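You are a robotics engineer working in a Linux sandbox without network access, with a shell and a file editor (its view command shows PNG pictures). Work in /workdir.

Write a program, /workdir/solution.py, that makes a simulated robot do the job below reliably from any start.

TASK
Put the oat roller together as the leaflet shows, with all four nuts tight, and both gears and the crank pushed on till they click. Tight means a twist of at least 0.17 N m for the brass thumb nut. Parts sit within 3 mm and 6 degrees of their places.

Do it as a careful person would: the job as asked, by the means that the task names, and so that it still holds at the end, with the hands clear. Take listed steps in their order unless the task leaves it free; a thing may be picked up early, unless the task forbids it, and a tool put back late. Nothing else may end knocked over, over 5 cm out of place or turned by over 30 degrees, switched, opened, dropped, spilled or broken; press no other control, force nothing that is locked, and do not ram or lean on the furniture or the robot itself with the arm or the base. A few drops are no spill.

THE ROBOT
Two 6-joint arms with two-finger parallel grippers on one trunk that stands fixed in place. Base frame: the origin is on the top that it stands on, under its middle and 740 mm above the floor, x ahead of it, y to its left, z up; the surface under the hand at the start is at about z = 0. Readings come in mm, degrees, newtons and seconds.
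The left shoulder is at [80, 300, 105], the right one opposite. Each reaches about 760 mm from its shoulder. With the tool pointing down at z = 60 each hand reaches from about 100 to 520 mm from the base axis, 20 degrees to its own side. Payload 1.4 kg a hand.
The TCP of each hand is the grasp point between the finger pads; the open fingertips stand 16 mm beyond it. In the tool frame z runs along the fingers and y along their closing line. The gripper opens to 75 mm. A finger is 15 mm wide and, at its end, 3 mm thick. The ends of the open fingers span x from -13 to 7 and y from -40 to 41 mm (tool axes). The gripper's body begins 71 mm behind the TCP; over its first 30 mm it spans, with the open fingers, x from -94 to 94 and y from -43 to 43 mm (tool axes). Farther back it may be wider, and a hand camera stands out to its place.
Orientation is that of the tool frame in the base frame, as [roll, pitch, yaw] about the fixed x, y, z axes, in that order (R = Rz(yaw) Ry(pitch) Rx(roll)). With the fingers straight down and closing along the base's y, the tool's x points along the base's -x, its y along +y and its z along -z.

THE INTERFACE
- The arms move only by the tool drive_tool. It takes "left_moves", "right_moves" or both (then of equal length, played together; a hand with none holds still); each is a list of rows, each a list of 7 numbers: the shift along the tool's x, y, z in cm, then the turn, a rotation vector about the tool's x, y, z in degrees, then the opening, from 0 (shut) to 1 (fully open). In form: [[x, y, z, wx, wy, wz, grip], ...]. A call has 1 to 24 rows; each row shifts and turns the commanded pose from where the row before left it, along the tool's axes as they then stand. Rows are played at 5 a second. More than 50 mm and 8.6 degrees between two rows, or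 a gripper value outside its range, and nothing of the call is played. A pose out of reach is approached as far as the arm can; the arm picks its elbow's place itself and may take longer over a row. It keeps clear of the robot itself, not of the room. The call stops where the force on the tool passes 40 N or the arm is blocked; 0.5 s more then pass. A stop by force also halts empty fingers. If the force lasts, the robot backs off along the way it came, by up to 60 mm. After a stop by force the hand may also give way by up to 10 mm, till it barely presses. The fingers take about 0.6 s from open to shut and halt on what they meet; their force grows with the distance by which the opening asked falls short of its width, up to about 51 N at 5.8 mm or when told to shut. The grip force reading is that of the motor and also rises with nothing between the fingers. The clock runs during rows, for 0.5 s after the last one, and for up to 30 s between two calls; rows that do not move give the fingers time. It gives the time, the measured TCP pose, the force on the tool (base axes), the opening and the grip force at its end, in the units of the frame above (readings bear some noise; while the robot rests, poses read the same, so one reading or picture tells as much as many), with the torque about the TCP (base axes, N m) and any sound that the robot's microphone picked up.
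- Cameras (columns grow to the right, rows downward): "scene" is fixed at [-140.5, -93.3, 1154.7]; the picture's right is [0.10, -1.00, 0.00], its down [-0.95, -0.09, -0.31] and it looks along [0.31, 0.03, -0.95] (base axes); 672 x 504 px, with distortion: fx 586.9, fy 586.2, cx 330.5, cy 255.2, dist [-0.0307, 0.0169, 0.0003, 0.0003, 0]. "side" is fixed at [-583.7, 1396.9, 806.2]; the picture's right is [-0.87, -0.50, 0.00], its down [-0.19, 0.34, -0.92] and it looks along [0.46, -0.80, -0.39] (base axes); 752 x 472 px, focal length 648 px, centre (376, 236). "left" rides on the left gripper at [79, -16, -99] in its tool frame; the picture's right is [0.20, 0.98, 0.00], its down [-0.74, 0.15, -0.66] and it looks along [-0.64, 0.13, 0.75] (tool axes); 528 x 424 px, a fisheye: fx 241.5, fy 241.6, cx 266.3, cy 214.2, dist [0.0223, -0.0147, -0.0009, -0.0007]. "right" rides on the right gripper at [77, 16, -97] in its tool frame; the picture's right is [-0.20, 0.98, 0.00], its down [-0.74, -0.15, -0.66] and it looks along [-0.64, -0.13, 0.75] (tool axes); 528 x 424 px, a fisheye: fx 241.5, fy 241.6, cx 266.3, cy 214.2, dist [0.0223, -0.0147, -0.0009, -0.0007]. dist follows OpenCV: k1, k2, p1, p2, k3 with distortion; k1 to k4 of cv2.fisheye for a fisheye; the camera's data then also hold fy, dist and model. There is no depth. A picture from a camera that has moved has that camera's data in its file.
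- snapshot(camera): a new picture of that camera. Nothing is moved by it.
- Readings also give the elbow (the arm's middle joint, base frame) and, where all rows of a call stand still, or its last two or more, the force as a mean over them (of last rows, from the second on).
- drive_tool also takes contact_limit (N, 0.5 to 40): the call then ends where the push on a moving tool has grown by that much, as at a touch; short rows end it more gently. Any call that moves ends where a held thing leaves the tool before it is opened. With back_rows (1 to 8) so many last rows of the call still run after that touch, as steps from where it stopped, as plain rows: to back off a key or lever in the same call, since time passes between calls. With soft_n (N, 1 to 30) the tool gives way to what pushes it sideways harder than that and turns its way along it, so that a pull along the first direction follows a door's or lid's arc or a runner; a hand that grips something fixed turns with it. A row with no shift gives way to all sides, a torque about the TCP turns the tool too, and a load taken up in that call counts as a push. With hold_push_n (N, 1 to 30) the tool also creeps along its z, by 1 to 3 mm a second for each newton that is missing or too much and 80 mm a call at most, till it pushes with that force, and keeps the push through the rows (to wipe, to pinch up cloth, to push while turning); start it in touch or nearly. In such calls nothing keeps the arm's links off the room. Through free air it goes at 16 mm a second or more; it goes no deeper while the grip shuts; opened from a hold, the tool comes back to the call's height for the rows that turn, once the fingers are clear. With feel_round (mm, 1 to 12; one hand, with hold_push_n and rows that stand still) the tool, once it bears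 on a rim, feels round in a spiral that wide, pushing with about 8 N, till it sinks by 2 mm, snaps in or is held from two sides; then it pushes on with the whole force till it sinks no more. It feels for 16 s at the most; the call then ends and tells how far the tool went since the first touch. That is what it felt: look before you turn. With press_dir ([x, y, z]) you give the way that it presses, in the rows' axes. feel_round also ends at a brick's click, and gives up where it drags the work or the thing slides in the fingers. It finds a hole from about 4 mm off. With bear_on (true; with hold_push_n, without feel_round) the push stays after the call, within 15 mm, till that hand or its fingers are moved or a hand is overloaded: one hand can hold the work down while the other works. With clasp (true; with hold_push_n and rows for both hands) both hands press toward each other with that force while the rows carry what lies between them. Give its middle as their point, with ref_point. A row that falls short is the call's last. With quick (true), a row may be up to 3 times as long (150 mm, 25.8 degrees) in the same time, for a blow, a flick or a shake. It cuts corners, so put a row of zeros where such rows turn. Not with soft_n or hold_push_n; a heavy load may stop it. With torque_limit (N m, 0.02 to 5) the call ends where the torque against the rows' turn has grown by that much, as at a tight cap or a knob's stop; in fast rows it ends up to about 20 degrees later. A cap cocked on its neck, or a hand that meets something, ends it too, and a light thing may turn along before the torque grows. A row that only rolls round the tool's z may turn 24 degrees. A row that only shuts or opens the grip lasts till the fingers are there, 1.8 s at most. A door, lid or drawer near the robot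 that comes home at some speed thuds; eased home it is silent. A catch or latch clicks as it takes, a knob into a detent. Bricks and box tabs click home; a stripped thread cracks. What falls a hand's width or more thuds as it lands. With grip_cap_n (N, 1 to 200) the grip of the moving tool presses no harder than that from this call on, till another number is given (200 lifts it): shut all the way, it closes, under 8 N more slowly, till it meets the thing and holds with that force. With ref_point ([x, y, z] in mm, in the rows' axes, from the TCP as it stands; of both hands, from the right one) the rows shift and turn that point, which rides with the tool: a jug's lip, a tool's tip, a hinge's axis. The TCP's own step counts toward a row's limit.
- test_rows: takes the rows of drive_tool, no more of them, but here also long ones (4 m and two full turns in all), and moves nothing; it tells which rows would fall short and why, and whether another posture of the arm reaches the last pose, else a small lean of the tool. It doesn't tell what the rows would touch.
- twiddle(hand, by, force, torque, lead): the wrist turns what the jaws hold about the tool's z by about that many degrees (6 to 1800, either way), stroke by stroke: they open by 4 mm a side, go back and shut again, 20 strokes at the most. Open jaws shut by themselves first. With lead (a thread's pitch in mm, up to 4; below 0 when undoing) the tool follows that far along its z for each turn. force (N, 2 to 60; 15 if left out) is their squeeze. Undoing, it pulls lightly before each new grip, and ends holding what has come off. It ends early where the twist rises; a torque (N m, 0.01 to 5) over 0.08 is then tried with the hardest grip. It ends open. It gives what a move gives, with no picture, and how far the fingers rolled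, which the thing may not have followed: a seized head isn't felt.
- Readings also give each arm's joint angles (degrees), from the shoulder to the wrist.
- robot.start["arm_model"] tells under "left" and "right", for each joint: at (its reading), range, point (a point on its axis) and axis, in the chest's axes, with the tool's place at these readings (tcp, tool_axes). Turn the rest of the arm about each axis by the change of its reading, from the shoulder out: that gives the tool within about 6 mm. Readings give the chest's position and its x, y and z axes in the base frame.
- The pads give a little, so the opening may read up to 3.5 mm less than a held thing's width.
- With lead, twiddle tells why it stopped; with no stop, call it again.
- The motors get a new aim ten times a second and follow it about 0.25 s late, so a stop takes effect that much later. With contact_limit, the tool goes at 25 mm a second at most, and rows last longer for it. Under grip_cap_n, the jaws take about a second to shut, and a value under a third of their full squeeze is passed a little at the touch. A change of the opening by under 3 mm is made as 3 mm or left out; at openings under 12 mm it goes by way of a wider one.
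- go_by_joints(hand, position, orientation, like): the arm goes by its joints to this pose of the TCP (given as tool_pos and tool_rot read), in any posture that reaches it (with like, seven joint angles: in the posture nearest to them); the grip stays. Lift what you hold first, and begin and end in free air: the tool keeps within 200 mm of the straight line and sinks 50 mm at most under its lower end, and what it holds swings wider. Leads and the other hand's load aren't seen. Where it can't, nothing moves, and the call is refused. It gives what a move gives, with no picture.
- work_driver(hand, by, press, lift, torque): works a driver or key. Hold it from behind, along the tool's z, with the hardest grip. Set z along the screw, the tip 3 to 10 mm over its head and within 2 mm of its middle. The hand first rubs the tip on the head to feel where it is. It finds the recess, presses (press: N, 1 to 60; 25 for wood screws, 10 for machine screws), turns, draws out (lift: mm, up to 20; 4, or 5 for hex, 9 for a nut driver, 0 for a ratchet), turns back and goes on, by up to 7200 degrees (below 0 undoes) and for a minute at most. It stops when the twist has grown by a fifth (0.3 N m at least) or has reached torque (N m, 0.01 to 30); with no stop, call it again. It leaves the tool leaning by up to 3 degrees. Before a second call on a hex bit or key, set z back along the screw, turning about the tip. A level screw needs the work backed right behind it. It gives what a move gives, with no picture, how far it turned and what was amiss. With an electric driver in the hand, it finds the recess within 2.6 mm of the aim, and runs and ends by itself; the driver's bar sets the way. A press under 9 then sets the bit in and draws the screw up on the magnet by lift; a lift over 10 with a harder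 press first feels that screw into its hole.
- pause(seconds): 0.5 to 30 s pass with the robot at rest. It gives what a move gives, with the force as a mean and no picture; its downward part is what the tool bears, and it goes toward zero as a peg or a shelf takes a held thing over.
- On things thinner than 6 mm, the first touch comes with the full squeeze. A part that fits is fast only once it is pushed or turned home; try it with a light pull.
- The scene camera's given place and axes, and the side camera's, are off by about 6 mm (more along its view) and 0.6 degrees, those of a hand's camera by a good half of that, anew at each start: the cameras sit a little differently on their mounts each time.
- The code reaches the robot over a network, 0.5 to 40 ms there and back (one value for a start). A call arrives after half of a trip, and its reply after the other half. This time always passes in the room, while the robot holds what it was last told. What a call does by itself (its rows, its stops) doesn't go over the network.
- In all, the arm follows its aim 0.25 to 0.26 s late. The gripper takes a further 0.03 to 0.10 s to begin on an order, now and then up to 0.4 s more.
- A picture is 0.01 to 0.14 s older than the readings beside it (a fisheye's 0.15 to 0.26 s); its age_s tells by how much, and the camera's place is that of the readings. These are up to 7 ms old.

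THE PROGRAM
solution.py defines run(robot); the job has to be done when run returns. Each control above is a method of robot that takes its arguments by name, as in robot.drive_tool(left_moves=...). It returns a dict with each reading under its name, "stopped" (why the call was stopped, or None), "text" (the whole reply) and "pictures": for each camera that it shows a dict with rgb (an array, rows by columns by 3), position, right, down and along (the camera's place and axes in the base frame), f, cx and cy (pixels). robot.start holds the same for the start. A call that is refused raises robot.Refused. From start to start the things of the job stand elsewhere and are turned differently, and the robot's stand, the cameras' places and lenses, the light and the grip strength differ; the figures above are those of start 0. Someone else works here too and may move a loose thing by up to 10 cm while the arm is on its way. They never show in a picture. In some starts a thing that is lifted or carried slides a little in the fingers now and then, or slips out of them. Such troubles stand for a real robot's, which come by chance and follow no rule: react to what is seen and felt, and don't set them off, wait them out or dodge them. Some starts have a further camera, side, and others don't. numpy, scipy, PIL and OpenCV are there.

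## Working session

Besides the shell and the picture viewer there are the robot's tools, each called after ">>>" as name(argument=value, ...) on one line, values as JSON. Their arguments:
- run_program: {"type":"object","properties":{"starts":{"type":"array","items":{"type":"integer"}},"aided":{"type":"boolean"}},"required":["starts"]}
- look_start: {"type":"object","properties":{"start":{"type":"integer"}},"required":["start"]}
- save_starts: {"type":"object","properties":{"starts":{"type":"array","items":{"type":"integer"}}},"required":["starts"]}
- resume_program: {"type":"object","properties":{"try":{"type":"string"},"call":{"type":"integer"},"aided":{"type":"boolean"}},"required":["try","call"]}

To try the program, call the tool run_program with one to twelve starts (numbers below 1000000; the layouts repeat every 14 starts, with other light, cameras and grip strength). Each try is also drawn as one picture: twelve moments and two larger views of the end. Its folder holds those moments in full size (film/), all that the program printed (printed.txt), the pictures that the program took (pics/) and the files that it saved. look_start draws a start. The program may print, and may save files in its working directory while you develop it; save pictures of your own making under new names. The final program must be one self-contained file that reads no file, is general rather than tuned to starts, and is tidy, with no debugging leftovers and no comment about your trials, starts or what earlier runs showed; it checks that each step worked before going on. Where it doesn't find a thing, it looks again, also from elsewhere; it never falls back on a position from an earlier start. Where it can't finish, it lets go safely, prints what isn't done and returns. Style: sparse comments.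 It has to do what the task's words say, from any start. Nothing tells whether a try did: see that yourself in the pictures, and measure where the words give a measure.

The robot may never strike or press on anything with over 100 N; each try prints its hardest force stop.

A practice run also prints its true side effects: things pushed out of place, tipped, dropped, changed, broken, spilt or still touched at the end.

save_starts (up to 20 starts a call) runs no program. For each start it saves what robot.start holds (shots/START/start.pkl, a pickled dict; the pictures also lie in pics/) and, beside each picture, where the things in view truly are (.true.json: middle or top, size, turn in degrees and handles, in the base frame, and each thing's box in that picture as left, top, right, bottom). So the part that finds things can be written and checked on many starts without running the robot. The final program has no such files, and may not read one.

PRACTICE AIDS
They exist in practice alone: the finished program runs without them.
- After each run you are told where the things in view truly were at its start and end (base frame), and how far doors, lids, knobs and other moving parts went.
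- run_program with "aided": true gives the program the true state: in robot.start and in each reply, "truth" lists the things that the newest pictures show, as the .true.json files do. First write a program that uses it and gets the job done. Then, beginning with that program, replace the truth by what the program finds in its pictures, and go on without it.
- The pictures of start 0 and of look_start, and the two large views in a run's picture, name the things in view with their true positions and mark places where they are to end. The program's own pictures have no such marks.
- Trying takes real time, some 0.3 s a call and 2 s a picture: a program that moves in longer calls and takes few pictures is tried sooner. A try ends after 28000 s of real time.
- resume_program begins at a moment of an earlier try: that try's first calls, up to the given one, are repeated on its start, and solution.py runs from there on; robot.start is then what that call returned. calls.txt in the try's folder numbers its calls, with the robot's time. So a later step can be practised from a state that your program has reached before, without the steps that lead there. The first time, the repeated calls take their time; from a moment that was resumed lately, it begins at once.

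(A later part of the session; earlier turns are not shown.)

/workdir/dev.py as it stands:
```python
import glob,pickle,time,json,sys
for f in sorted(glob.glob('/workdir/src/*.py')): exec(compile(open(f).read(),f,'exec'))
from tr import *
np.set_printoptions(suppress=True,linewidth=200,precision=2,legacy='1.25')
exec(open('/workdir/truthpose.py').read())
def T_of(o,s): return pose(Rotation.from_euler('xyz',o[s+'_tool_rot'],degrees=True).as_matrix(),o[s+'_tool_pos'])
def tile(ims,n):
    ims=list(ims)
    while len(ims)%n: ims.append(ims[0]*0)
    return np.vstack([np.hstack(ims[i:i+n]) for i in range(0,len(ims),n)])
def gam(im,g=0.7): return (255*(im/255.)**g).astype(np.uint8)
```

```bash
cd /workdir; cat src/e_world.py
```

```text
# ---------------------------------------------------------------- what is known: one Kalman filter for arms, cameras and things

def spread(turn_deg, shift_mm):
    return np.r_[np.radians(np.broadcast_to(turn_deg, 3)), np.broadcast_to(shift_mm, 3)].astype(float)


class Thing:
    """A rigid thing; rel is its pose on its parent (a hand, another thing, or the table if None)."""

    def __init__(self, world, kind):
        self.kind, self.shape = kind, shape_of(kind)
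        self.at = world.add(np.ones(6))
        self.rel, self.parent = np.eye(4), None
        self.lost, self.match, self.shown, self.sure = True, None, 1.0, 1.0
        self.stood, self.seat, self.turned, self.clicked, self.done = None, None, 0.0, False, False

    @property
    def pose(self):
        return self.rel if self.parent is None else self.parent.pose @ self.rel

    @property
    def middle(self):
        return apply(self.pose, self.shape.middle)

    def jacobian(self, size):
        J = np.zeros((6, size)) if self.parent is None else adjoint(inv(self.rel)) @ self.parent.jacobian(size)
        J[:, self.at] += np.eye(6)
        return J

    def save(self):
        return self.rel

    def correct(self, saved, dx):
        self.rel = nudge(saved, dx[self.at])


class Track:
    """The edges of one shape that a picture should show."""

    def __init__(self, view, shape, Z, blockers, thing=None):
        self.view, self.thing, self.shape = view, thing, shape
        eye = inv(Z)[:3, 3]
        P = self.shape.edges(eye)
        Pc = apply(Z, P)
        shown = np.flatnonzero(view.inside(Pc, view.lens.project(Pc)))
        for shape, B, swell in [(self.shape, Z, -0.25)] + blockers:
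            if len(shown):
                I = inv(B)
                shown = shown[~shape.hides(I[:3, 3], apply(I, Pc[shown]), swell)]
        self.shown = shown
        self.slop = np.zeros(6)
        if len(shown):
            self.lay(Z)

    def lay(self, Z):
        self.Z = Z
        self.P = self.shape.edges(inv(Z)[:3, 3])[self.shown]
        self.uv, self.n, g, length = self.view.trace(apply(Z, self.P), self.shape.along[self.shown] @ Z[:3, :3].T)
        g = g @ Z[:3, :3]
        self.J = np.c_[np.cross(self.P, g), g]
        self.share = np.minimum(length * self.shape.step / 3, 1)

    def measure(self, Z, reach):
        self.lay(Z)
        self.offset, self.strength = self.view.peaks(self.uv, self.n, reach)

    def normal_equations(self, change, blur):
        offset, w = associate(self.offset, self.strength, self.J @ change, blur)
        self.hit = w * (np.abs(offset - self.J @ change) < 1.0)
        w = w * self.share / (0.3 + 0.4 * blur * blur)
        return self.J.T @ (self.J * w[:, None]), self.J.T @ (w * offset)

    def model_error(self):
        """How far the pose that fits the edges best may be from the true one; toothed rims tell little of their distance."""
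        A, sight = adjoint(shift(*self.shape.middle)), np.r_[0, 0, 0, self.shape.middle - inv(self.Z)[:3, 3]]
        kind = getattr(self.thing, 'kind', None)
        sight *= 0.2 if kind in GEARS else 0.03 * (kind == 'nut')
        return A @ np.diag(spread(0.12, 0.15) ** 2) @ A.T + np.outer(sight, sight)

    @property
    def quality(self):
        return float(np.minimum(self.hit * 1.6, 1) @ self.share / self.share.sum())

    def slide(self, limit, rng):
        """A sample of the edge points: pixels, doubled normal angles, and how the pixels move with the pose."""
        i = rng.permutation(len(self.P))[:limit]
        J = np.stack([self.view.lens.project(apply(nudge(self.Z, e), self.P[i])) - self.uv[i] for e in np.eye(6) * 1e-3], -1)
        n = self.n[i]
        return self.uv[i], np.c_[n[:, 0] ** 2 - n[:, 1] ** 2, 2 * n[:, 0] * n[:, 1]] * self.share[i, None], J * 1e3


class FingerTrack(Track):
    """The outline of the dark fingers against whatever lies behind them."""

    def __init__(self, view, hand, Z):
        self.view, self.thing, self.shape = view, hand, finger_shape(round(hand.opening, 1))
        self.shown, self.slop = np.arange(len(self.shape.point)), np.zeros(6)
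        self.lay(Z)
        eye, d = inv(Z)[:3, 3], unit(self.J[:, 3:])
        a, b = (self.shape.hides(eye, eye + (self.P + k * d - eye) * 3, 0) for k in (0.7, -0.7))
        self.shown = np.flatnonzero((a != b) & (self.uv[:, 1] < 270))
        self.outward = np.where(a, -1, 1)[self.shown, None, None]
        self.lay(Z)

    def measure(self, Z, reach):
        super().measure(Z, reach)
        n, grey = self.n[:, None], self.view.soft.mean(2)
        inner, outer = (lookup(grey, self.uv[:, None] + self.offset[..., None] * n + k * self.outward * n) for k in (-2, 2))
        self.strength = self.strength * (outer > 1.3 * inner)


def root(S):
    values, vectors = np.linalg.eigh(S)
    return vectors * np.sqrt(np.maximum(values, 0))


def search(parts, rng, count=3000, starts=5):
    """Of unit-normal draws g, the one that best lays edge pixels uv + J g on the edges seen: (score, g)."""
    def score(G, blur):
        total = sum(np.einsum('mni,ni->m', lookup(view.field(blur), uv + (G @ J.reshape(-1, size).T).reshape(len(G), -1, 2)), angle)
                    for view, uv, angle, J in parts)
        return total / weight - 0.003 * np.sum(G * G, 1)

    J = np.concatenate([p[3] for p in parts])
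    size, weight = J.shape[2], sum(np.abs(p[2]).sum() for p in parts)
    metric = np.einsum('nij,nik->jk', J, J) / len(J)
    G = rng.normal(size=(count, size)) * 1.3
    G = G[np.argsort(-score(G, 2.5))[:200]]
    found = []
    while len(G) and len(found) < starts:
        g = G[0]
        G = G[np.einsum('mj,jk,mk->m', G - g, metric, G - g) > 9]
        for pixels, blur in ((2.0, 2.5), (1.2, 1.2), (0.8, 1.2), (0.5, 1.2)):
            tries = g + rng.normal(size=(25 * size, size)) @ root(inv(metric / pixels ** 2 + 4 * np.eye(size))).T
            tries[0] = g
            scores = score(tries, blur)
            g = tries[scores.argmax()]
        found.append((scores.max(), g))
    return max(found, key=lambda f: f[0])


class World:
    def __init__(self):
        self.P = np.zeros((0, 0))
        self.hands, self.eyes = [], []
        self.things = [Thing(self, kind) for kind, count in COUNT.items() for _ in range(count)]
        self.rng = np.random.default_rng(1)

    def add(self, sd):
        start = len(self.P)
        self.P = block_diag(self.P, np.diag(np.square(sd)))
        return slice(start, len(self.P))

    def of(self, *kinds):
        return [t for t in self.things if t.kind in kinds]

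    @property
    def known(self):
        return [t for t in self.things if not t.lost]

    def put(self, thing, rel, parent, sd, axes=None):
        """Sets a thing's pose anew; sd is along the axes of the pose `axes` (given in the thing's frame)."""
        thing.rel, thing.parent, thing.lost = rel, parent, False
        self.P[thing.at, :] = self.P[:, thing.at] = 0
        self.loosen(thing, sd, axes)

    def loosen(self, thing, sd, axes=None):
        A = np.eye(6) if axes is None else adjoint(axes)
        self.P[thing.at, thing.at] += A @ np.diag(np.square(sd)) @ A.T

    def hand_over(self, thing, parent):
        """Lets a thing ride on another parent from now on."""
        J, T = thing.jacobian(len(self.P)), thing.pose
        thing.parent, thing.rel = parent, T if parent is None else inv(parent.pose) @ T
        if parent is not None:
            J = J - adjoint(inv(thing.rel)) @ parent.jacobian(len(self.P))
        self.P[thing.at, :] = J @ self.P
        self.P[:, thing.at] = self.P @ J.T

    def tie(self, thing, eye):
        """Takes in that a thing on the table was placed from one picture, and so shares that camera's error."""
        A, ray = np.zeros((6, 6)), apply(inv(eye.camera), thing.middle)
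        for k, error in enumerate(np.eye(6) * 1e-4):
            C = nudge(eye.camera, error)
            way = C[:3, :3] @ ray
            spot = C[:3, 3] + way * (thing.middle[2] - C[2, 3]) / way[2]
            T = shift(*spot) @ rz(yaw_of(C @ inv(eye.camera))) @ shift(*-thing.middle) @ thing.pose
            A[:, k] = twist_of(inv(thing.pose) @ T) * 1e4
        self.P[thing.at, :] += A @ self.P[eye.at, :]
        self.P[:, thing.at] += self.P[:, eye.at] @ A.T

    def keep(self):
        return [(x, x.save()) for x in self.things + self.eyes]

    def pin(self, thing, rel, sd, axes=None):
        """Takes in that a thing must be at rel on its parent, to within sd."""
        A = np.eye(6) if axes is None else adjoint(axes)
        S = self.P[thing.at, thing.at] + A @ np.diag(np.square(sd)) @ A.T
        gain = self.P[:, thing.at] @ inv(S)
        self.correct(self.keep(), gain @ twist_of(inv(thing.rel) @ rel))
        self.P -= gain @ S @ gain.T

    def put_on_table(self, thing, T, mm, deg):
        deg = 0.01 if thing.kind in ROUND and abs(T[2, 2]) > 0.9 else deg
        self.put(thing, T, None, spread((0.05, 0.05, deg), (mm, mm, 0.08)), pose(T[:3, :3].T, thing.shape.middle))

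    def blockers(self, eye, skip):
        I = inv(eye.camera)
        out = [(t.shape, I @ t.pose, 0.6) for t in self.known if t is not skip]
        return out + [(hand_shape(round(h.opening)), I @ h.pose, 0.5 if h is eye else 12) for h in self.hands]

    def tracks(self, view, eye, things):
        I = inv(eye.camera)
        out = []
        for t in things:
            if not t.lost and t.kind != 'leaflet' and np.linalg.norm(apply(I, t.middle)) < eye.sight:
                track = Track(view, t.shape, I @ t.pose, self.blockers(eye, t), t)
                if len(track.shown) > 10 and track.share.sum() > 8:
                    out.append(track)
        return out

    def linearise(self, eye, tracks):
        size, I = len(self.P), inv(eye.camera)
        Jc = eye.camera_jacobian(size)
        Zs = [I @ t.thing.pose for t in tracks]
        return Zs, np.vstack([t.thing.jacobian(size) - adjoint(inv(Z)) @ Jc for t, Z in zip(tracks, Zs)])

    def solve(self, eye, tracks, state, schedule):
        """Iterated update; state holds the saved estimate and the correction so far."""
        saved, dx = state
        R = block_diag(*[t.model_error() for t in tracks])
        for reach, blur in schedule:
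            Zs, A = self.linearise(eye, tracks)
            S = A @ self.P @ A.T + R
            for t, Z in zip(tracks, Zs):
                t.measure(nudge(Z, t.slop), reach)
            y = y0 = A @ dx + np.concatenate([t.slop for t in tracks])
            for _ in range(3):
                H, b = zip(*[t.normal_equations(d, blur) for t, d in zip(tracks, (y - y0).reshape(-1, 6))])
                H = block_diag(*H)
                gain = inv(np.eye(len(S)) + H @ S)
                u = gain @ (np.concatenate(b) + H @ y0)
                y = S @ u
            dx[:] = self.P @ A.T @ u
            for t, slop in zip(tracks, (R @ u).reshape(-1, 6)):
                t.slop = slop
            self.correct(saved, dx)
        B = self.P @ A.T
        return B @ gain @ H @ B.T

    def correct(self, saved, dx):
        for item, value in saved:
            item.correct(value, dx)

    def seek(self, view, eye, tracks, state, P):
        """A coarse search over what the covariance P leaves open; True if that was more than a pixel or two."""
        A = self.linearise(eye, tracks)[1]
        parts = [t.slide(max(25, 300 // len(tracks)), self.rng) for t in tracks]
        L = root(P)
        J = np.concatenate([p[2] @ a for p, a in zip(parts, np.split(A @ L, len(tracks)))])
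        _, sizes, ways = np.linalg.svd(J.reshape(-1, len(L)) / np.sqrt(len(J)), full_matrices=False)
        if sizes[0] < 1.3:
            return False
        ways = ways[:6].T
        _, g = search([(view, np.vstack([p[0] for p in parts]), np.vstack([p[1] for p in parts]), J @ ways)], self.rng)
        state[1][:] += L @ ways @ g
        self.correct(*state)
        return True

    def observe(self, eye, view, things=None, fingers=False):
        """Updates everything from one picture; each thing's match says how well it showed (None: not in view)."""
        things = self.things if things is None else things
        state = self.keep(), np.zeros(len(self.P))
        own = np.zeros(len(self.P), bool)
        for t in self.things:
            own[t.at] = True
        for t in things:
            t.match = None
        tracks = self.tracks(view, eye, things)
        fixed = [t for t in tracks if t.thing.parent is not eye]
        if fixed:
            P = self.P - self.P[:, own] @ np.linalg.solve(self.P[np.ix_(own, own)] + 1e-10 * np.eye(own.sum()), self.P[own])
            if self.seek(view, eye, fixed, state, P if eye.settled else self.P):
                tracks = self.tracks(view, eye, things)
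        sought = False
        for t in tracks:
            at, P = t.thing.at, np.zeros_like(self.P)
            P[at, at] = self.P[at, at]
            if eye.settled or t.thing.parent is eye:
                sought |= self.seek(view, eye, [t], state, P)
        if sought:
            tracks = self.tracks(view, eye, things)
        extra = [FingerTrack(view, eye, inv(eye.camera) @ eye.pose)] if fingers else []
        if not tracks + extra:
            return []
        wide = [(12, 6), (9, 4), (7, 3)] if not eye.settled else []
        self.solve(eye, tracks + extra, state, wide + [(5, 2), (4, 1.3), (3, 0.9)])
        for t in tracks:
            t.thing.match = t.quality
        good = [t for t in tracks if t.quality > 0.38] + [t for t in extra if t.quality > 0.5]
        if good:
            self.P -= self.solve(eye, good, state, [(3, 0.9), (3, 0.7)])
            self.P = (self.P + self.P.T) / 2
        else:
            self.correct(state[0], 0 * state[1])
        return tracks + extra

    def widen(self, eye, view, thing, spreads, axes):
        """Where a thing showed poorly, seeks it farther and farther off in the same picture."""
        for sd in spreads:
            match, saved, P = thing.match, self.keep(), self.P.copy()
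            if match is None or match > (0.47 if thing.kind in GEARS else 0.62):
                break
            self.loosen(thing, sd, axes)
            self.observe(eye, view, [thing])
            if (thing.match or 0) < max(match + 0.06, 0.47):
                thing.match, self.P = match, P
                self.correct(saved, np.zeros(len(P)))


class FixedEye:
    sight, q = 3000.0, None

    def __init__(self, world, pic):
        self.camera, self.settled = camera_pose(pic), False
        self.at = world.add(spread(0.6, (5, 5, 12)))
        world.eyes.append(self)

    def camera_at(self, q):
        return self.camera

    def camera_jacobian(self, size):
        J = np.zeros((6, size))
        J[:, self.at] = np.eye(6)
        return J

    def save(self):
        return self.camera

    def correct(self, saved, dx):
        self.camera = nudge(saved, dx[self.at])


class ArmModel:
    """Where an arm truly is for given readings: the errors of its mount, its joints and its camera."""
    CAMERA, STAND, ZERO, SAG, GAIN, PLAY = (slice(6 * i, 6 * i + 6) for i in range(6))
    PLAY_SD = np.array([0.05, 0.05, 0.05, 0.1, 0.1, 0.1])
    MID, USUAL_TORQUES = np.array([0, 10, 100, 60, 90, 0]), np.array([0, 6, 5, 0.3, 0, 0])
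    MASSES = ((1, (0, 0, 132), 12), (2, (-50, 0, 120), 10), (3, (-40, 0, 50), 4.5), (4, (0, 0, 30), 4), (5, (14, 0, 71), 6))

    def __init__(self, world, side):
        self.world, self.side, self.chain = world, side, Chain(side)
        self.mount = camera_mount(self.chain.sign)
        self.error = np.zeros(36)
        self.at = world.add(np.r_[spread(0.3, (2, 2, 5)), spread((0.8, 0.8, 0.01), (8, 8, 4)), 1, 1, 1, 3, 3, 3,
                                  0, 0.08, 0.08, 0.5, 0.7, 0.7, np.full(6, 0.3), self.PLAY_SD])
        self.q = self.seen_at = self.MID
        self.opening, self.load, self.looks = 75.0, 0.0, 0
        world.hands.append(self)
        world.eyes.append(self)

    @property
    def settled(self):
        return self.looks > 1

    def torques(self, q):
        F = self.chain.frames(q)
        masses = [(k, apply(F[k], p), w) for k, p, w in self.MASSES + ((5, TCP_FROM_WRIST, self.load),)]
        out = []
        for j, a in enumerate(self.chain.axes(F)):
            m = sum(w * (p - F[j][..., :3, 3]) for k, p, w in masses if k >= j) / 1000
            out.append(m[..., 0] * a[..., 1] - m[..., 1] * a[..., 0])
        return np.stack(out, -1)

    def stand(self, e):
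        foot = shift(*self.chain.foot[:2])
        return nudge(foot, e[self.STAND]) @ inv(foot)

    def joint_error(self, q, e, torques):
        return e[self.ZERO] + e[self.SAG] * torques + e[self.GAIN] * (q - self.MID) / 100 + e[self.PLAY]

    def links(self, q, exact=True):
        torques, stand = self.torques(q) if exact else self.USUAL_TORQUES, self.stand(self.error)
        return [stand @ F for F in self.chain.frames(q + self.joint_error(q, self.error, torques))]

    def tool_at(self, q):
        return self.links(q)[-1] @ shift(*TCP_FROM_WRIST)

    def joints_for(self, T, exact=True):
        """The readings at which the tool is truly at T, and their least margin to a limit."""
        true, margin = self.chain.inverse(inv(self.stand(self.error)) @ T)
        q = true - self.joint_error(true, self.error, 0)
        q = true - self.joint_error(q, self.error, self.torques(q) if exact else self.USUAL_TORQUES)
        inner = np.minimum(q - Q_LOW, Q_HIGH - q).min(-1)
        return q, np.where(true[..., 2] < STRAIGHT + 0.01, margin, np.minimum(inner, np.minimum(q[..., 2], true[..., 2]) - STRAIGHT - 8))

    @property
    def pose(self):
        key = self.q.tobytes() + self.error.tobytes() + bytes([int(10 * self.load)])
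        if self.__dict__.get('key') != key:
            self.key, self.tool, self.slopes = key, self.tool_at(self.q), None
        return self.tool

    @property
    def camera(self):
        return self.pose @ nudge(self.mount, self.error[self.CAMERA])

    def camera_at(self, q):
        return self.tool_at(q) @ nudge(self.mount, self.error[self.CAMERA])

    @property
    def sight(self):
        return max(520.0, 1.7 * self.camera[2, 3])

    def jacobian(self, size):
        I = inv(self.pose)
        if self.slopes is None:
            torques = self.torques(self.q)
            true, stand = self.q + self.joint_error(self.q, self.error, torques), self.stand(self.error)
            D = I @ stand @ self.chain.forward(true + 1e-3 * np.eye(6))
            J = np.stack([D[:, 2, 1], D[:, 0, 2], D[:, 1, 0], *D[:, :3, 3].T]) * 1e3
            foot = adjoint(I @ stand @ shift(*self.chain.foot[:2]))
            self.slopes = np.hstack([np.zeros((6, 6)), foot, J, J * torques, J * (self.q - self.MID) / 100, J])
        out = np.zeros((6, size))
        out[:, self.at] = self.slopes
        return out

    def camera_jacobian(self, size):
        J = adjoint(inv(self.camera) @ self.pose) @ self.jacobian(size)
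        J[:, self.at.start:self.at.start + 6] += np.eye(6)
        return J

    def forget_play(self, keep):
        at, P = slice(self.at.stop - 6, self.at.stop), self.world.P
        self.error[self.PLAY] *= keep
        P[at, :] *= keep
        P[:, at] *= keep
        P[at, at] += np.diag(self.PLAY_SD ** 2 * (1 - keep * keep))

    def save(self):
        return self.error.copy()

    def correct(self, saved, dx):
        self.error = saved + dx[self.at]
```

```bash
cd /workdir; grep -E "slipped out" runs/*/log.txt | cut -c1-170 | head -60; cat src/z_dev.py; cat truthpose.py
```

```text
runs/022_start47/log.txt:114 1120 TROUBLE Trouble('the box slipped out of the fingers') 
runs/025_start69/log.txt:242 738 TROUBLE Trouble('the fluted roller slipped out of the fingers') 
runs/026_start58/log.txt:32 152 TROUBLE Trouble('the nut slipped out of the fingers') 
runs/026_start58/log.txt:640 1988 TROUBLE Trouble('the white gear slipped out of the fingers') 


import pickle, time, os, traceback
np.set_printoptions(suppress=True, linewidth=250, precision=2, legacy='1.25')
LOG = None
T0 = time.time()
TIME_CAP = 6000


def log(*a):
    global LOG
    LOG = LOG or open('log.txt', 'w')
    print('%d %.0f' % (Counter.n, time.time() - T0), *a, file=LOG, flush=True)


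class Counter:
    n, pics, truth = 0, 0, {}

    def __init__(self, robot):
        self.robot, self.start, self.Refused = robot, robot.start, robot.Refused

    def __getattr__(self, name):
        def call(**kw):
            r = getattr(self.robot, name)(**kw)
            Counter.n += 1
            Counter.last = {**getattr(Counter, 'last', {}), 'truth': None, **r}
            return r
        return call


def note(self, reply):
    odd = [l for l in reply.get('text', '').split('\n') if l and not l.startswith(('left_', 'right_', 'chest', 'clock', 'picture', 'stops so far')) and 'joints allow' not in l]
    if odd and 'pictures' in reply and not reply['pictures']: log('   !', odd)


def drawn(self, tracks, before):
    log('  look', self.side, 'pic%d' % Counter.n, np.round(gap(before, self.camera), 1), ' '.join('%s%.0f' % (getattr(t.thing, 'kind', 'F')[:3], t.quality * 100) for t in tracks))
    os.makedirs('ov', exist_ok=True)
    im = cv2.resize((255 * (self.view.rgb[..., ::-1] / 255) ** 0.7).astype(np.uint8), None, fx=2, fy=2, interpolation=cv2.INTER_CUBIC)
    for t in tracks:
        for p in t.uv: im[int(np.clip(2 * p[1] + 1, 0, 847)), int(np.clip(2 * p[0] + 1, 0, 1055))] = (0, 255, 0) if t.quality > 0.38 else (0, 0, 255)
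    cv2.imwrite('ov/%d.jpg' % Counter.n, im, [1, 92])


Arm.note, Arm.drawn = note, drawn


class Saver(pickle.Pickler):
    def persistent_id(self, o):
        if isinstance(o, Counter): return 'robot'
        if isinstance(o, View): return 'none'
        if isinstance(o, type) and globals().get(o.__name__) is o and o.__module__ == Job.__module__: return 'class ' + o.__name__
        if isinstance(o, Shape): return 'shape ' + next(k for k in list(COUNT) + list(ROLLERS) if shape_of(k) is o)


class Loader(pickle.Unpickler):
    def persistent_load(self, k):
        return self.robot if k == 'robot' else None if k == 'none' else globals()[k[6:]] if k.startswith('class') else shape_of(k[6:])


def checkpoint(job, name):
    log('CHECKPOINT', name, 'call', Counter.n)
    with open('ck_%s.pkl' % name, 'wb') as f: Saver(f).dump((job, Counter.n))


def restore(path, robot):
    l = Loader(open(path, 'rb')); l.robot = robot
    job, Counter.n = l.load()
    return job


import glob, json


def scene_log(job, shot):
    log('  scene', ' '.join('%s%s' % (t.kind[:3], '--' if t.match is None else '%.0f' % (100 * t.match)) for t in job.world.known if t.kind != 'leaflet'))
    r = Counter.last
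    if r.get('truth') and job.table is not None:
        errs = []
        for k, T in true_world(r['truth']):
            if k != 'cradle' and T[2, 3] < 26 and not any(gap(t.pose, T)[0] < 14 for t in job.world.of(k)):
                if np.abs(apply(inv(job.base.pose), T[:3, 3])[:2]).max() > 90: errs.append('%s %s' % (k, np.round(T[:2, 3])))
        if errs: log('  TRUTH differs', errs)


Chart.tried = lambda *a: None


def show_truth(job, *names):
    r = job.robot.snapshot(camera='scene')
    if not r.get('truth'): return
    B = [T for k, T in true_world(r['truth']) if k == 'base']
    if not B: return log('TRUTH no base')
    B = inv(B[0])
    log('TRUTH base', inv(B)[:2, 3], round(yaw_of(inv(B))), *['%s%s%d' % (KIND[t['name']][:3], np.round(apply(B, t['centre']), 1), wrap(t['yaw'] + yaw_of(B))) for t in r['truth'] if KIND.get(t['name']) in names and np.abs(apply(B, t['centre'])[:2]).max() < 130])
KIND={'oat roller base':'base','side frame':'frame','bearing bar':'bar','fluted roller':'fluted roller','black roller':'black roller','oat hopper':'hopper','hopper lid':'lid','flake box':'box','brass gear':'brass gear','white gear':'white gear','roller crank':'crank','brass thumb nut':'nut'}
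def true_pose(t):
    k=KIND[t['name']]; x,y,z=t['centre']; a=t['yaw']
    if k=='frame': return shift(x,y,0)@rz(a)@shift(-7)
    if k=='box': return shift(x,y,0)@rz(a)@shift(0,10.5)
    if k=='fluted roller': return shift(x,y,25.5)@rz(a+90)@shift(-14)
    if k=='black roller': return shift(x,y,25.5)@rz(a+90)@shift(-7)
    if k=='crank': return shift(x,y,11)@rz(a-90)@rx(90)@shift(-30.5,0,27.5)
    return shift(x,y,0)@rz(a)
def true_world(tr):
    W=[(KIND[t['name']],true_pose(t)) for t in tr if t['name'] in KIND]; d=dict(W)
    if 'fluted roller' in d and 'black roller' in d:
        c=(d['fluted roller'][:3,3]+d['black roller'][:3,3])/2; W.append(('cradle',pose(d['fluted roller'][:3,:3],[c[0],c[1],0])))
    return W
```

```bash
cd /workdir; cat src/b_shape.py; sed -n 1,110p src/a_geom.py
```

```text
# ---------------------------------------------------------------- shapes

PAINTS = ('table', 'dark', 'green', 'red', 'brass', 'white', 'steel', 'wood')


class Shape:
    """A union of convex solids, with sampled creases, cylinder limbs and surface points."""

    def __init__(self, step=2.5):
        self.step = step
        self.solids, self.corners, self.paint = [], [], []
        self.lines, self.marks, self.rods = [], [], []

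    def _along(self, a, b):
        a, b = np.asarray(a, float), np.asarray(b, float)
        n = int(np.linalg.norm(b - a) / self.step + 0.63) or 1
        return a + np.outer((np.arange(n) + 0.5) / n, b - a), np.tile(unit(b - a), (n, 1))

    def _circle(self, centre, axis, r, n=None):
        n = n or max(12, int(2 * np.pi * r / self.step))
        u, v = np.eye(3)[(axis + 1) % 3], np.eye(3)[(axis + 2) % 3]
        t = 2 * np.pi * (np.arange(n)[:, None] + 0.5) / n
        return centre + r * (np.cos(t) * u + np.sin(t) * v), np.cos(t) * v - np.sin(t) * u

    def loft(self, a, b, paint, creases=True):
        """The convex solid between two matching polygons."""
        a, b = np.asarray(a, float), np.asarray(b, float)
        a2, b2 = np.roll(a, -1, 0), np.roll(b, -1, 0)
        normals = unit(np.vstack([np.cross(a, a2).sum(0), np.cross(b, b2).sum(0), np.cross(b2 - a, b - a2)]))
        corners = np.vstack([a, b])
        normals *= np.sign(np.sum(normals * (np.vstack([a[0], b[0], a]) - corners.mean(0)), 1))[:, None]
        self.solids.append(np.c_[normals, -(corners @ normals.T).max(0)])
        self.corners.append(corners)
        self.paint.append(paint)
        if creases:
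            for ends in ((a, a2), (b, b2), (a, b)):
                self.lines += [self._along(p, q) for p, q in zip(*ends)]
        return self

    def prism(self, axis, lo, hi, outline, paint):
        return self.loft(*[[np.roll([h, *p], axis) for p in outline] for h in (lo, hi)], paint)

    def box(self, x, y, z, paint):
        return self.prism(2, *z, [(x[0], y[0]), (x[1], y[0]), (x[1], y[1]), (x[0], y[1])], paint)

    def rod(self, axis, lo, hi, r, paint, at=(0, 0), r_hi=None, rims=(True, True)):
        ends, radii = [np.roll([h, *at], axis).astype(float) for h in (lo, hi)], (r, r_hi or r)
        self.loft(*[self._circle(e, axis, s, 12 if r < 8 else 20)[0] for e, s in zip(ends, radii)], paint, False)
        self.lines += [self._circle(e, axis, s) for e, s, rim in zip(ends, radii, rims) if rim]
        if r_hi is None:
            centres, axes = self._along(*ends)
            self.rods.append(np.c_[centres, axes, np.full(len(centres), r)])
        return self

    def hole(self, axis, level, r, at=(0, 0)):
        self.marks.append(self._circle(np.roll([level, *at], axis), axis, r))
        return self

    def depth(self, P):
        """Signed distance (a lower bound) of points from each solid."""
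        return np.maximum.reduceat(P @ self.planes[:, :3].T + self.planes[:, 3], self.first, -1)

    def near(self, P, margin):
        """Which points lie within a margin of the box round some solid."""
        found = np.zeros(len(P), bool)
        x, y, z = P.T
        for low, high in self.boxes + [[-margin], [margin]]:
            found |= (z > low[2]) & (z < high[2]) & (x > low[0]) & (x < high[0]) & (y > low[1]) & (y < high[1])
        return found

    def clears(self, P, margin):
        return bool(np.all(self.depth(P[self.near(P, margin + 2)]) > margin))

    def done(self):
        self.boxes = np.array([(corners.min(0), corners.max(0)) for corners in self.corners])
        self.planes = np.vstack(self.solids)
        self.first = np.cumsum([0] + [len(s) for s in self.solids[:-1]])
        self.hull = np.vstack(self.corners)
        self.middle = (self.hull.min(0) + self.hull.max(0)) / 2
        self.radius = np.linalg.norm(self.hull - self.middle, axis=1).max()
        P, D = (np.vstack(x) for x in zip(*self.lines))
        u = unit(np.cross(D, [0.31, 0.53, 0.79]))
        t = np.arange(16)[:, None, None] * np.pi / 8
        inside = self.depth(P + 0.7 * (np.cos(t) * u + np.sin(t) * np.cross(D, u))).min(-1) < 1e-6
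        count = inside.sum(0)
        crease = (count < 7) | ((count > 9) & (count < 15))
        P, D = (np.vstack(x) for x in zip((P[crease], D[crease]), *self.marks))
        rods = np.vstack(self.rods) if self.rods else np.zeros((0, 7))
        self.point = np.vstack([P, rods[:, :3], rods[:, :3]])
        self.along = np.vstack([D, rods[:, 3:6], rods[:, 3:6]])
        self.limb = np.r_[np.zeros(len(P)), rods[:, 6], -rods[:, 6]]
        return self

    @cached_property
    def skin(self):
        """Points on the outer surface, and the paint at each."""
        points, paints, pitch = [], [], max(2.0, self.step / 3)
        for corners, paint in zip(self.corners, self.paint):
            a, b = np.split(corners, 2)
            a2, b2 = np.roll(a, -1, 0), np.roll(b, -1, 0)
            quads = list(zip(a, a2, b, b2))
            quads += [(p, q, cap.mean(0), cap.mean(0)) for cap, cap2 in ((a, a2), (b, b2)) for p, q in zip(cap, cap2)]
            for p, q, r, s in quads:
                u = np.linspace(0, 1, int(max(np.linalg.norm(q - p), np.linalg.norm(s - r)) / pitch) + 2)[:, None]
                v = np.linspace(0, 1, int(np.linalg.norm(r - p) / pitch) + 2)[:, None, None]
                points.append(((1 - v) * (p + u * (q - p)) + v * (r + u * (s - r))).reshape(-1, 3))
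                paints.append(np.full(len(points[-1]), PAINTS.index(paint)))
        P, paints = np.vstack(points), np.concatenate(paints)
        keep = np.unique(np.round(P / (1.5 * pitch)).astype(int), axis=0, return_index=True)[1]
        keep = keep[self.depth(P[keep]).min(1) > -0.3]
        return P[keep], paints[keep]

    @cached_property
    def balls(self):
        """Spheres (x, y, z, radius) that cover the surface."""
        P = self.skin[0]
        cell = np.unique(np.round(P / 24).astype(int), axis=0, return_inverse=True)[1].ravel()
        groups = [P[cell == k] for k in range(cell.max() + 1)]
        centres = [(g.min(0) + g.max(0)) / 2 for g in groups]
        return np.array([[*c, np.linalg.norm(g - c, axis=1).max()] for c, g in zip(centres, groups)])

    def edges(self, eye):
        """Edge points as seen from eye (in the shape's frame)."""
        v = eye - self.point
        v -= self.along * np.sum(v * self.along, 1)[:, None]
        s = np.abs(self.limb) / np.maximum(np.linalg.norm(v, axis=1), 2 * np.abs(self.limb) + 1e-6)
        v = unit(v)
        return (self.point + (np.abs(self.limb) * s)[:, None] * v
                + (self.limb * np.sqrt(1 - s * s))[:, None] * np.cross(self.along, v))

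    def cast(self, eye, P, swell=0.0):
        """Fraction of the way from eye to each point at which each solid is entered (inf: missed)."""
        a = self.planes[:, :3] @ eye + self.planes[:, 3] - swell
        b = (P - eye) @ self.planes[:, :3].T
        t = -a / np.where(np.abs(b) < 1e-9, 1e-9, b)
        enter = np.maximum.reduceat(np.where(b <= -1e-9, t, 0.0), self.first, 1)
        leave = np.minimum.reduceat(np.where(b > -1e-9, t, np.inf), self.first, 1)
        return np.where(enter < leave, enter, np.inf)

    def hides(self, eye, P, swell=-0.25):
        d = unit(P - eye)
        c = self.middle - eye
        near = np.flatnonzero(np.linalg.norm(c - d * np.maximum(d @ c, 0)[:, None], axis=1) < self.radius + abs(swell))
        out = np.zeros(len(P), bool)
        if len(near):
            out[near] = self.cast(eye, P[near], swell).min(1) < 1
        return out
from contextlib import suppress
from copy import copy
from functools import cached_property, lru_cache
from itertools import islice, product
from types import SimpleNamespace

import cv2
import numpy as np
from scipy.linalg import block_diag
from scipy.ndimage import maximum_filter
from scipy.spatial import ConvexHull, cKDTree
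from scipy.spatial.distance import cdist
from scipy.spatial.transform import Rotation


# ---------------------------------------------------------------- poses

def unit(v):
    v = np.asarray(v, float)
    return v / (np.linalg.norm(v, axis=-1, keepdims=True) + 1e-12)


def rotvec(w):
    return cv2.Rodrigues(np.asarray(w, float))[0]


def log_rot(R):
    return Rotation.from_matrix(R).as_rotvec()


def pose(R=None, p=(0, 0, 0)):
    T = np.eye(4)
    if R is not None:
        T[:3, :3] = R
    T[:3, 3] = p
    return T


def shift(x=0.0, y=0.0, z=0.0):
    return pose(None, (x, y, z))


def turn(axis, deg):
    a = np.radians(deg)
    i, j = (axis + 1) % 3, (axis + 2) % 3
    T = np.zeros(np.shape(a) + (4, 4))
    T[..., axis, axis] = T[..., 3, 3] = 1
    T[..., i, i] = T[..., j, j] = np.cos(a)
    T[..., j, i] = np.sin(a)
    T[..., i, j] = -T[..., j, i]
    return T


def rx(deg):
    return turn(0, deg)


def ry(deg):
    return turn(1, deg)


def rz(deg):
    return turn(2, deg)


def inv(T):
    return np.linalg.inv(T)


def apply(T, P):
    P = np.asarray(P, float)
    if T.ndim == 2:
        return P @ T[:3, :3].T + T[:3, 3]
    return P @ np.swapaxes(T[..., :3, :3], -1, -2) + (T[..., None, :3, 3] if P.ndim > 1 else T[..., :3, 3])


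def moved(T, d):
    T = T.copy()
    T[..., :3, 3] += d
    return T


def nudge(T, twist):
    """T moved by a small turn and shift given in its own frame."""
    return T @ pose(rotvec(twist[:3]), twist[3:])


def twist_of(T):
    return np.r_[log_rot(T[:3, :3]), T[:3, 3]]


def adjoint(T):
    R = T[:3, :3]
    return np.block([[R, np.zeros((3, 3))], [np.cross(T[:3, 3], R.T).T, R]])


def gap(A, B):
    """Distance (mm) and angle (degrees) between two poses."""
    c = (np.trace(A[:3, :3].T @ B[:3, :3]) - 1) / 2
    return float(np.linalg.norm(A[:3, 3] - B[:3, 3])), float(np.degrees(np.arccos(np.clip(c, -1, 1))))


def blend(A, B, t):
    R = A[:3, :3] @ rotvec(t * log_rot(A[:3, :3].T @ B[:3, :3]))
    return pose(R, (1 - t) * A[:3, 3] + t * B[:3, 3])


def yaw_of(T):
    return float(np.degrees(np.arctan2(T[1, 0] - T[0, 1], T[0, 0] + T[1, 1])))
```

```bash
cd /workdir; ls runs | tail -40 | tr '\n' ' '; echo; for s in "022_start47 114" "025_start69 242" "026_start58 32" "026_start58 640"; do set -- $s; echo "== $1"; grep -n "slipped out" runs/$1/log.txt | grep ":$2 " | cut -d: -f1 | while read n; do sed -n "$((n-9)),$((n+10))p" runs/$1/log.txt | cut -c1-220; done; done
```

```text
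020_start12 020_start13 020_start7 021_start28 021_start29 021_start30 021_start33 021_start34 021_start35 021_start36 021_start37 021_start38 021_start39 021_start40 021_start41 022_start42 022_start43 022_start46 022_start47 022_start48 022_start49 022_start50 022_start51 022_start52 022_start53 022_start54 022_start55 023_start63 023_start77 023_start91 024_start2 024_start3 025_start44 025_start45 025_start65 025_start69 026_start58 026_start62 026_start68 026_start79 
== 022_start47
104 1075 PICK box left [328. 203.  -0.] tool z [-0. -0. -1.] x [ 0.03  1.   -0.  ] centre [  0.  -70.5  22. ] cost 0.0 0.74 6
107 1093   look left pic107 [0.8 0.4] bas37 hop60 fra78 box76 bra92 nut88 nut93 nut97 F68
109 1098   look left pic109 [0.8 0. ] bas35 hop63 fra88 box74 bra91 nut92 nut88 nut97 F83
110 1102 settle [0.44 0.11 0.72]
111 1104 closed 18.7 for 18.8 rel [ 0.1 -0.1 -0.1  0.1  0.5 -0.7]
113 1111   look left pic113 [0.3 0. ] bas47 hop65 box73 bra92 nut85 nut86 nut95
113 1111 in hand [-0.3 -0.3  0.2  0.7 -0.2 -0.6] 0.7530638571395962 F [-0.24  0.27 -1.78] [-0.04 -0.03 -0.04]
113 1111 CARRY box 0.3 tool z [ 0.01  0.   -1.  ]
114 1120    ! ['stopped in row 14 (left hand): the held thing left the tool; the commanded pose is now the measured one']
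114 1120 TROUBLE Trouble('the box slipped out of the fingers') 
116 1126   scene bas82 lid90 hop76 fra77 fra83 cra72 flu75 bla78 cra75 bar87 bar86 whi86 bra80 nut77 nut-- nut80 nut90
116 1126   TRUTH differs ['box [ 94. 131.]']
116 1126 GONE box True None [55. 81. -0.]
117 1129   scene bas82 lid90 hop76 fra76 fra83 cra72 flu76 bla79 cra75 bar87 bar86 whi86 bra80 nut77 nut-- nut81 nut89
117 1129   TRUTH differs ['box [ 94. 131.]']
117 1129 find box --
119 1136   look left pic119 [0.6 0.2] bas63 fra80 fra79 bra94 nut94 nut87 F80
119 1137 find box [ 92. 133.] 5 0.33
119 1137 FETCH box [1.8, 2.5] [0.8, 0.9, 0.9]
119 1137 PICK box right [ 92. 133.   0.] tool z [-0.06  0.64 -0.77] x [ 0.07 -0.76 -0.64] centre [  0.  -74.5  23. ] cost 1.03 1.81 6
== 025_start69
232 708 PICK fluted roller left [ 246. -157.   15.] tool z [ 0.09 -0.49 -0.87] x [-0.16  0.85 -0.5 ] centre [0. 0. 0.] cost 0.3 1.14 6
235 721   look left pic235 [0.4 0.1] bas93 hop80 cra69 flu73 bla72 bar87 whi75 bra83 nut85 nut84 F98
237 724   look left pic237 [0.7 0. ] bas89 hop86 cra67 flu75 bla70 bar85 whi81 bra86 nut79 nut92 F99
238 727 settle [0.02 0.47 0.87]
239 729 closed 30.1 for 31 rel [ 0.1  0.   0.2 -0.   0.1 -1. ]
241 734   look left pic241 [0.7 0.1] hop85 cra70 flu81 bla71 bar83 bra86 nut80 nut86
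241 734 in hand [ 0.   0.   0.1 -0.  -0.  -1.1] 0.8231998841853782 F [-0.42  1.38 -5.14] [-0.03  0.   -0.01]
241 734 CARRY fluted roller 0.3 tool z [ 0.52 -0.03 -0.85]
242 738    ! ['heard: thud', 'stopped in row 7 (left hand): the held thing left the tool; the commanded pose is now the measured one']
242 738 TROUBLE Trouble('the fluted roller slipped out of the fingers') 
244 741   scene bas89 lid91 hop77 fra67 fra67 cra64 bla73 box86 cra72 bar84 bar-- whi100 bra94 nut85 nut-- nut78 nut86
244 741   TRUTH differs ['fluted roller [219. -92.]']
244 741 GONE fluted roller True None [246. -64.   0.]
245 743   scene bas90 lid92 hop76 fra68 fra64 cra62 bla74 box86 cra73 bar84 bar-- whi100 bra93 nut84 nut-- nut75 nut86
245 743   TRUTH differs ['fluted roller [219. -92.]']
245 744 find fluted roller --
247 750   look left pic247 [0.8 0.2] bas96 fra66 cra71 bla62 bar91 bar88 whi92 bra98 nut85 nut92 F91
247 751 find fluted roller [225. -90.] 103 1.00
247 752 FETCH fluted roller [1.2, 3.4] [0.5, 0.6, 0.7]
247 752 PICK fluted roller left [225. -90.  15.] tool z [ 0.06 -0.25 -0.97] x [-0.23  0.94 -0.26] centre [0. 0. 0.] cost 0.07 1.16 6
== 026_start58
22 129 HINDRANCE brass gear [ 232.67 -136.71  106.57] [2.7 2.8 3.2]
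22 130 HINDRANCE crank [ 232.67 -136.71  106.57] [4.7 5.1 5.8]
22 130 RELAY nut [ 293. -187.   10.] 13 0 [316.  72.]
22 130 PICK nut right [ 293. -187.    0.] tool z [ 0.25  0.07 -0.97] x [-0.93 -0.25 -0.26] centre [ 0.  0. 11.] cost 0.37 0.82 6
25 140   look right pic25 [1.2 0.9] bas82 hop68 fra75 fra89 cra81 bla66 box81 bar95 bar81 nut96 nut96 F81
27 144   look right pic27 [0.2 0.1] bas82 hop77 fra67 fra96 cra89 box80 bar78 nut80 nut96 F87
30 148 settle [ 0.14  0.36 -0.46]
31 149 closed 21.4 for 23.5 rel [ 0.  -0.   0.2 -0.1  0.3  0.5]
32 152    ! ['stopped in row 5 (right hand): the held thing left the tool; the commanded pose is now the measured one']
32 152 TROUBLE Trouble('the nut slipped out of the fingers') 
34 154   scene bas74 lid94 hop71 fra89 fra85 cra81 flu75 bla75 box76 cra79 bar85 bar89 whi89 bra86 nut-- nut75 nut91
34 154 GONE nut True None [ 294. -188.    0.]
35 156   scene bas74 lid94 hop70 fra89 fra84 cra82 flu74 bla77 box76 cra78 bar85 bar89 whi89 bra86 nut-- nut77 nut91
35 156 find nut --
37 163   look right pic37 [1.  0.3] bas83 fra79 fra82 box81 bar86 bar81 nut91 nut94 F45
37 164 find nut [ 294. -187.] 0 1.00
37 166 ROUTE 15.0 [68, 85] from [ 223.59 -335.44  116.95] to [ 254.9  -164.14   92.6 ] 9.6 5.9 ['frame', 'nut']
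37 167 HINDRANCE black roller [ 254.9  -164.14   92.6 ] [2.  2.1 2.2]
37 167 HINDRANCE box [ 254.9  -164.14   92.6 ] [1.3 1.8]
37 167 HINDRANCE white gear [ 254.9  -164.14   92.6 ] [1.9 2.  3. ]
== 026_start58
625 1953 PICK white gear left [148.  97.  -0.] tool z [-0.18 -0.18 -0.97] x [-0.68 -0.68  0.26] centre [0. 0. 9.] cost 0.37 2.66 6
629 1963   look left pic629 [0.6 0.2] bas62 whi62 F98
631 1966   look left pic631 [1.1 0.4] bas81 whi57 F98
635 1972 settle [-0.52 -0.21 -0.38]
636 1974 closed 34.0 for 35 rel [0.  0.1 0.  0.4 0.2 0.5]
638 1977   look left pic638 [0.5 0.1] bas53 whi48
638 1977 in hand [-0.1  1.9 -0.1  0.5 -0.1  1.4] 0.49369550655316086 F [ 0.31 -0.2  -1.29] [-0.02 -0.02  0.  ]
638 1977 CARRY white gear 1.8 tool z [ 0.16 -0.97 -0.2 ]
640 1988    ! ['heard: thud', 'stopped in row 14 (left hand): the held thing left the tool; the commanded pose is now the measured one']
640 1988 TROUBLE Trouble('the white gear slipped out of the fingers') 
642 1991   scene bas76 lid93 hop70 fra70 fra81 cra-- flu96 bla88 box79 cra78 bar88 bar86 bra86 nut83 nut80 nut95 nut85
642 1991 GONE white gear True None [237. -28.  -0.]
643 1993   scene bas75 lid93 hop71 fra71 fra84 cra-- flu97 bla89 box79 cra78 bar87 bar86 bra85 nut83 nut81 nut95 nut86
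643 1993 find white gear --
646 2002   look right pic646 [0.2 0.2] bas100 fra72 flu77 bla78 box64 bar71 nut70 nut88 F74
646 2002 find white gear --
648 2005   look right pic648 [0.2 0.1] bas100 fra67 flu68 bla72 box70 bar63 nut64 nut89 F75
648 2006 find white gear --
651 2016   look left pic651 [0.6 0.2] bas80 fra72 fra41 cra38 flu54 bla56 box65 bar63 bar61 nut64 nut67 nut62 nut50 F80
653 2019   look left pic653 [0.5 0.2] bas68 fra44 fra36 cra50 flu64 bla78 box56 bar83 bar74 nut67 nut55 nut63 F87
```

```bash
cd /workdir; cat mock.py | head -220
```

```text
# kinematic stand-in for the robot: no pictures, perfect tracking; for debugging the planner
exec(open('dev.py').read())
import os
exec(open('plot.py').read())
LAY=pickle.load(open('layouts.pkl','rb'))
class Mock:
    class Refused(Exception): pass
    def __init__(s,st):
        s.start=st; s.T={k:T_of(st,k) for k in('left','right')}; s.g={k:75. for k in s.T}; s.job=None; s.rows=0; s.width=0
    def reply(s):
        r={'text':'heard: snap','stopped':None,'pictures':{}}
        for k,T in s.T.items():
            r.update({k+'_tool_pos':T[:3,3].copy(),k+'_tool_rot':Rotation.from_matrix(T[:3,:3]).as_euler('xyz',degrees=True),k+'_opening':s.g[k],k+'_finger_force':0,k+'_force':[0,0,0],k+'_wrist_torque':[0,0,0.4]})
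        return r
    def drive_tool(s,**kw):
        for k in s.T:
            for r in kw.get(k+'_moves',[]):
                m=3 if kw.get('quick') else 1; assert np.linalg.norm(r[:3])<=5*m and np.linalg.norm(r[3:6])<=8.6*m
                s.T[k]=nudge(s.T[k],np.r_[np.radians(r[3:6]),np.array(r[:3])*10]); s.g[k]=r[6]*75; s.rows+=1
                if r[6]==0: s.g[k]=s.width
        return s.reply()
def fake_look(self,view=None,skip=None):
    Counter.pics+=1; self.view=None
    for t in self.world.things:
        t.match=0.9
        if t.kind in('bar','box') and t.seat and t.parent is not self: t.rel=t.seat.goal
def fake_inspect(self,arm,thing):
    fake_look(arm); thing.match=0.9
    if thing.kind in CLICKING[:2] or getattr(thing,'shoved',0): thing.rel=thing.seat.goal
    elif thing.kind=='crank': thing.rel=moved(thing.rel,thing.seat.goal[:3,3]-thing.rel[:3,3])
_shove=Hands.shove
def shove(self,thing,*a):
    thing.shoved=1; return _shove(self,thing,*a)
Job.inspect=fake_inspect; Hands.shove=shove
Arm.look=fake_look; Arm.picture=lambda s:None; Arm.note=lambda *a:None
View=lambda p:None
STIFFNESS=STIFFNESS*1e4
_grasp=Hands.grasp
def grasp(self,thing,way):
    self.robot.robot.width=way.grip.width; return _grasp(self,thing,way)
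Hands.grasp=grasp
_screw=Job.screw
def screw(self,*a):
    self.robot.robot.width=23; return _screw(self,*a)
Job.screw=screw
def review(self):
    Counter.pics+=1
    for t in self.world.things: t.lost=False
Scout.review=review
QUIET=('settle','closed','in hand','bite','down','slide','push','on','tighten','  more','MISFIT','stroke','lift','hauled','after','over','pressed','drawn')
def log(*a):
    if a[0] not in QUIET: print('%d %.1f'%(Counter.n,time.time()-T0),*a,flush=True)
def show_truth(*a): pass
def checkpoint(*a): pass
def mock_job(i,seed=0):
    robot=Counter(Mock(start(i))); job=Job(robot); rng=np.random.default_rng(seed); L=list(LAY[i])
    if sum(k=='nut' for k,T in L)<4: L.append(('nut',shift(150,230)))
    for k,T in L:
        t=[t for t in job.world.of(k) if t.lost][0]; job.world.put_on_table(t,T,2,2)
    if seed:
        for a in job.arms: a.error[a.ZERO]=rng.normal(size=6)*[1,1,1,3,3,3]; a.error[a.STAND]=rng.normal(size=6)*spread((0.8,0.8,0.01),(8,8,4))
    def survey():
        for arm in job.arms: arm.follow([np.r_[arm.q[0], PARKED[:4], arm.q[5]], np.r_[-45, PARKED]], 42)
        corners = [apply(t.pose, t.shape.hull) for t in job.world.things] + [FOOT_PLATES, [(-48, 0, 0)]]
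        job.table = ConvexHull(np.vstack(corners)[:, :2]).equations
    job.survey=survey
    return job
if __name__=='__main__':
    i=int(sys.argv[1]); job=mock_job(i,int(sys.argv[2]) if len(sys.argv)>2 else 0); B=job.base.pose
    _bb=job.bring_base
    def bb():
        _bb(); cv2.imwrite('/tmp/mock/%d.png'%i,draw_layout([(t.kind,t.pose) for t in job.world.things],str(i),[B]))
    job.bring_base=bb
    try: job.assemble(); print('DONE',end=' ')
    except Trouble as e: print('FAILED',e,end=' ')
    print('pics',Counter.pics,'rows',job.robot.robot.rows,'calls',Counter.n,'cpu',round(time.time()-T0))
```

```bash
cd /workdir; cat mont.py; grep -nE "PICK (nut|white|brass)|CARRY (nut|white|brass)|CHECKPOINT" runs/026_start79/log.txt | cut -c1-140; ls runs/026_start79 | head -30; ls runs/026_start79/pics | wc -l; cat start0/pics/000_scene.true.json 2>/dev/null | head -50
```

```text
import sys, cv2, numpy as np
# mont.py DIR cols scale n1 n2 ... [crop=x0,y0,x1,y1]
d, cols, sc = sys.argv[1], int(sys.argv[2]), float(sys.argv[3])
crop = next((list(map(int, a[5:].split(','))) for a in sys.argv[4:] if a.startswith('crop=')), None)
ims = []
for n in sys.argv[4:]:
    if n.startswith('crop='): continue
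    dd, n = (n.split(':') if ':' in n else (d, n))
    im = cv2.imread('runs/%s/ov/%s.jpg' % (dd, n))
    if im is None: print('none', n); continue
    if crop: im = im[crop[1]:crop[3], crop[0]:crop[2]]
    im = cv2.resize(im, None, fx=sc, fy=sc, interpolation=cv2.INTER_AREA if sc < 1 else cv2.INTER_CUBIC)
    cv2.putText(im, n, (5, 20), 0, 0.7, (255, 255, 0), 2); ims.append(im)
while len(ims) % cols: ims.append(0 * ims[0])
cv2.imwrite('/tmp/m.png', np.vstack([np.hstack(ims[i:i + cols]) for i in range(0, len(ims), cols)]))
92:90 339 CHECKPOINT frame call 90
155:168 514 CHECKPOINT box call 168
179:196 564 CHECKPOINT fluted call 196
204:225 616 CHECKPOINT black call 225
240:271 727 CHECKPOINT bar call 271
294:331 857 CHECKPOINT nut call 331
297:332 861 PICK nut right [345.  61.   0.] tool z [ 0.22  0.13 -0.97] x [-0.83 -0.49 -0.26] centre [ 0.  0. 11.] cost 0.37 1.43 6
304:342 882 CARRY nut 0.6 tool z [ 0.22  0.13 -0.97]
351:391 1136 PICK nut left [217. -28.   0.] tool z [ 0.43 -0.25 -0.87] x [-0.75  0.43 -0.5 ] centre [ 0.  0. 11.] cost 0.6 1.44 6
358:400 1154 CARRY nut 0.4 tool z [ 0.36 -0.36 -0.86]
400:447 1423 PICK nut left [344. 159.   0.] tool z [ 0.48  0.13 -0.87] x [-0.84 -0.22 -0.5 ] centre [ 0.  0. 11.] cost 0.6 1.48 6
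407:456 1438 CARRY nut 0.4 tool z [ 0.26 -0.44 -0.86]
454:511 1735 PICK nut left [257. 266.   0.] tool z [ 0.35  0.35 -0.87] x [-0.61 -0.61 -0.5 ] centre [ 0.  0. 11.] cost 0.6 1.78 6
461:520 1749 CARRY nut 0.6 tool z [ 0.25 -0.43 -0.87]
506:573 2035 CHECKPOINT white call 573
509:574 2037 PICK white gear right [ 509. -208.   -0.] tool z [ 0.07  0.25 -0.97] x [0.25 0.93 0.26] centre [0. 0. 9.] cost 0.37 4.56 6
516:583 2056 CARRY white gear 3.6 tool z [ 1.    0.01 -0.07]
536:605 2147 CHECKPOINT brass call 605
539:606 2149 PICK brass gear right [ 397. -304.    0.] tool z [ 0.07  0.25 -0.97] x [0.25 0.93 0.26] centre [0. 0. 9.] cost 0.37 3.53 6
546:615 2167 CARRY brass gear 2.5 tool z [ 0.99  0.03 -0.14]
568:635 2259 CHECKPOINT crank call 635
644:710 2446 CHECKPOINT hopper call 710
672:740 2505 CHECKPOINT lid call 740
calls.txt
ck_bar.pkl
ck_black.pkl
ck_box.pkl
ck_brass.pkl
ck_crank.pkl
ck_fluted.pkl
ck_frame.pkl
ck_hopper.pkl
ck_lid.pkl
ck_nut.pkl
ck_white.pkl
film
film.png
log.txt
ov
pics
printed.txt
solution.py
474
```

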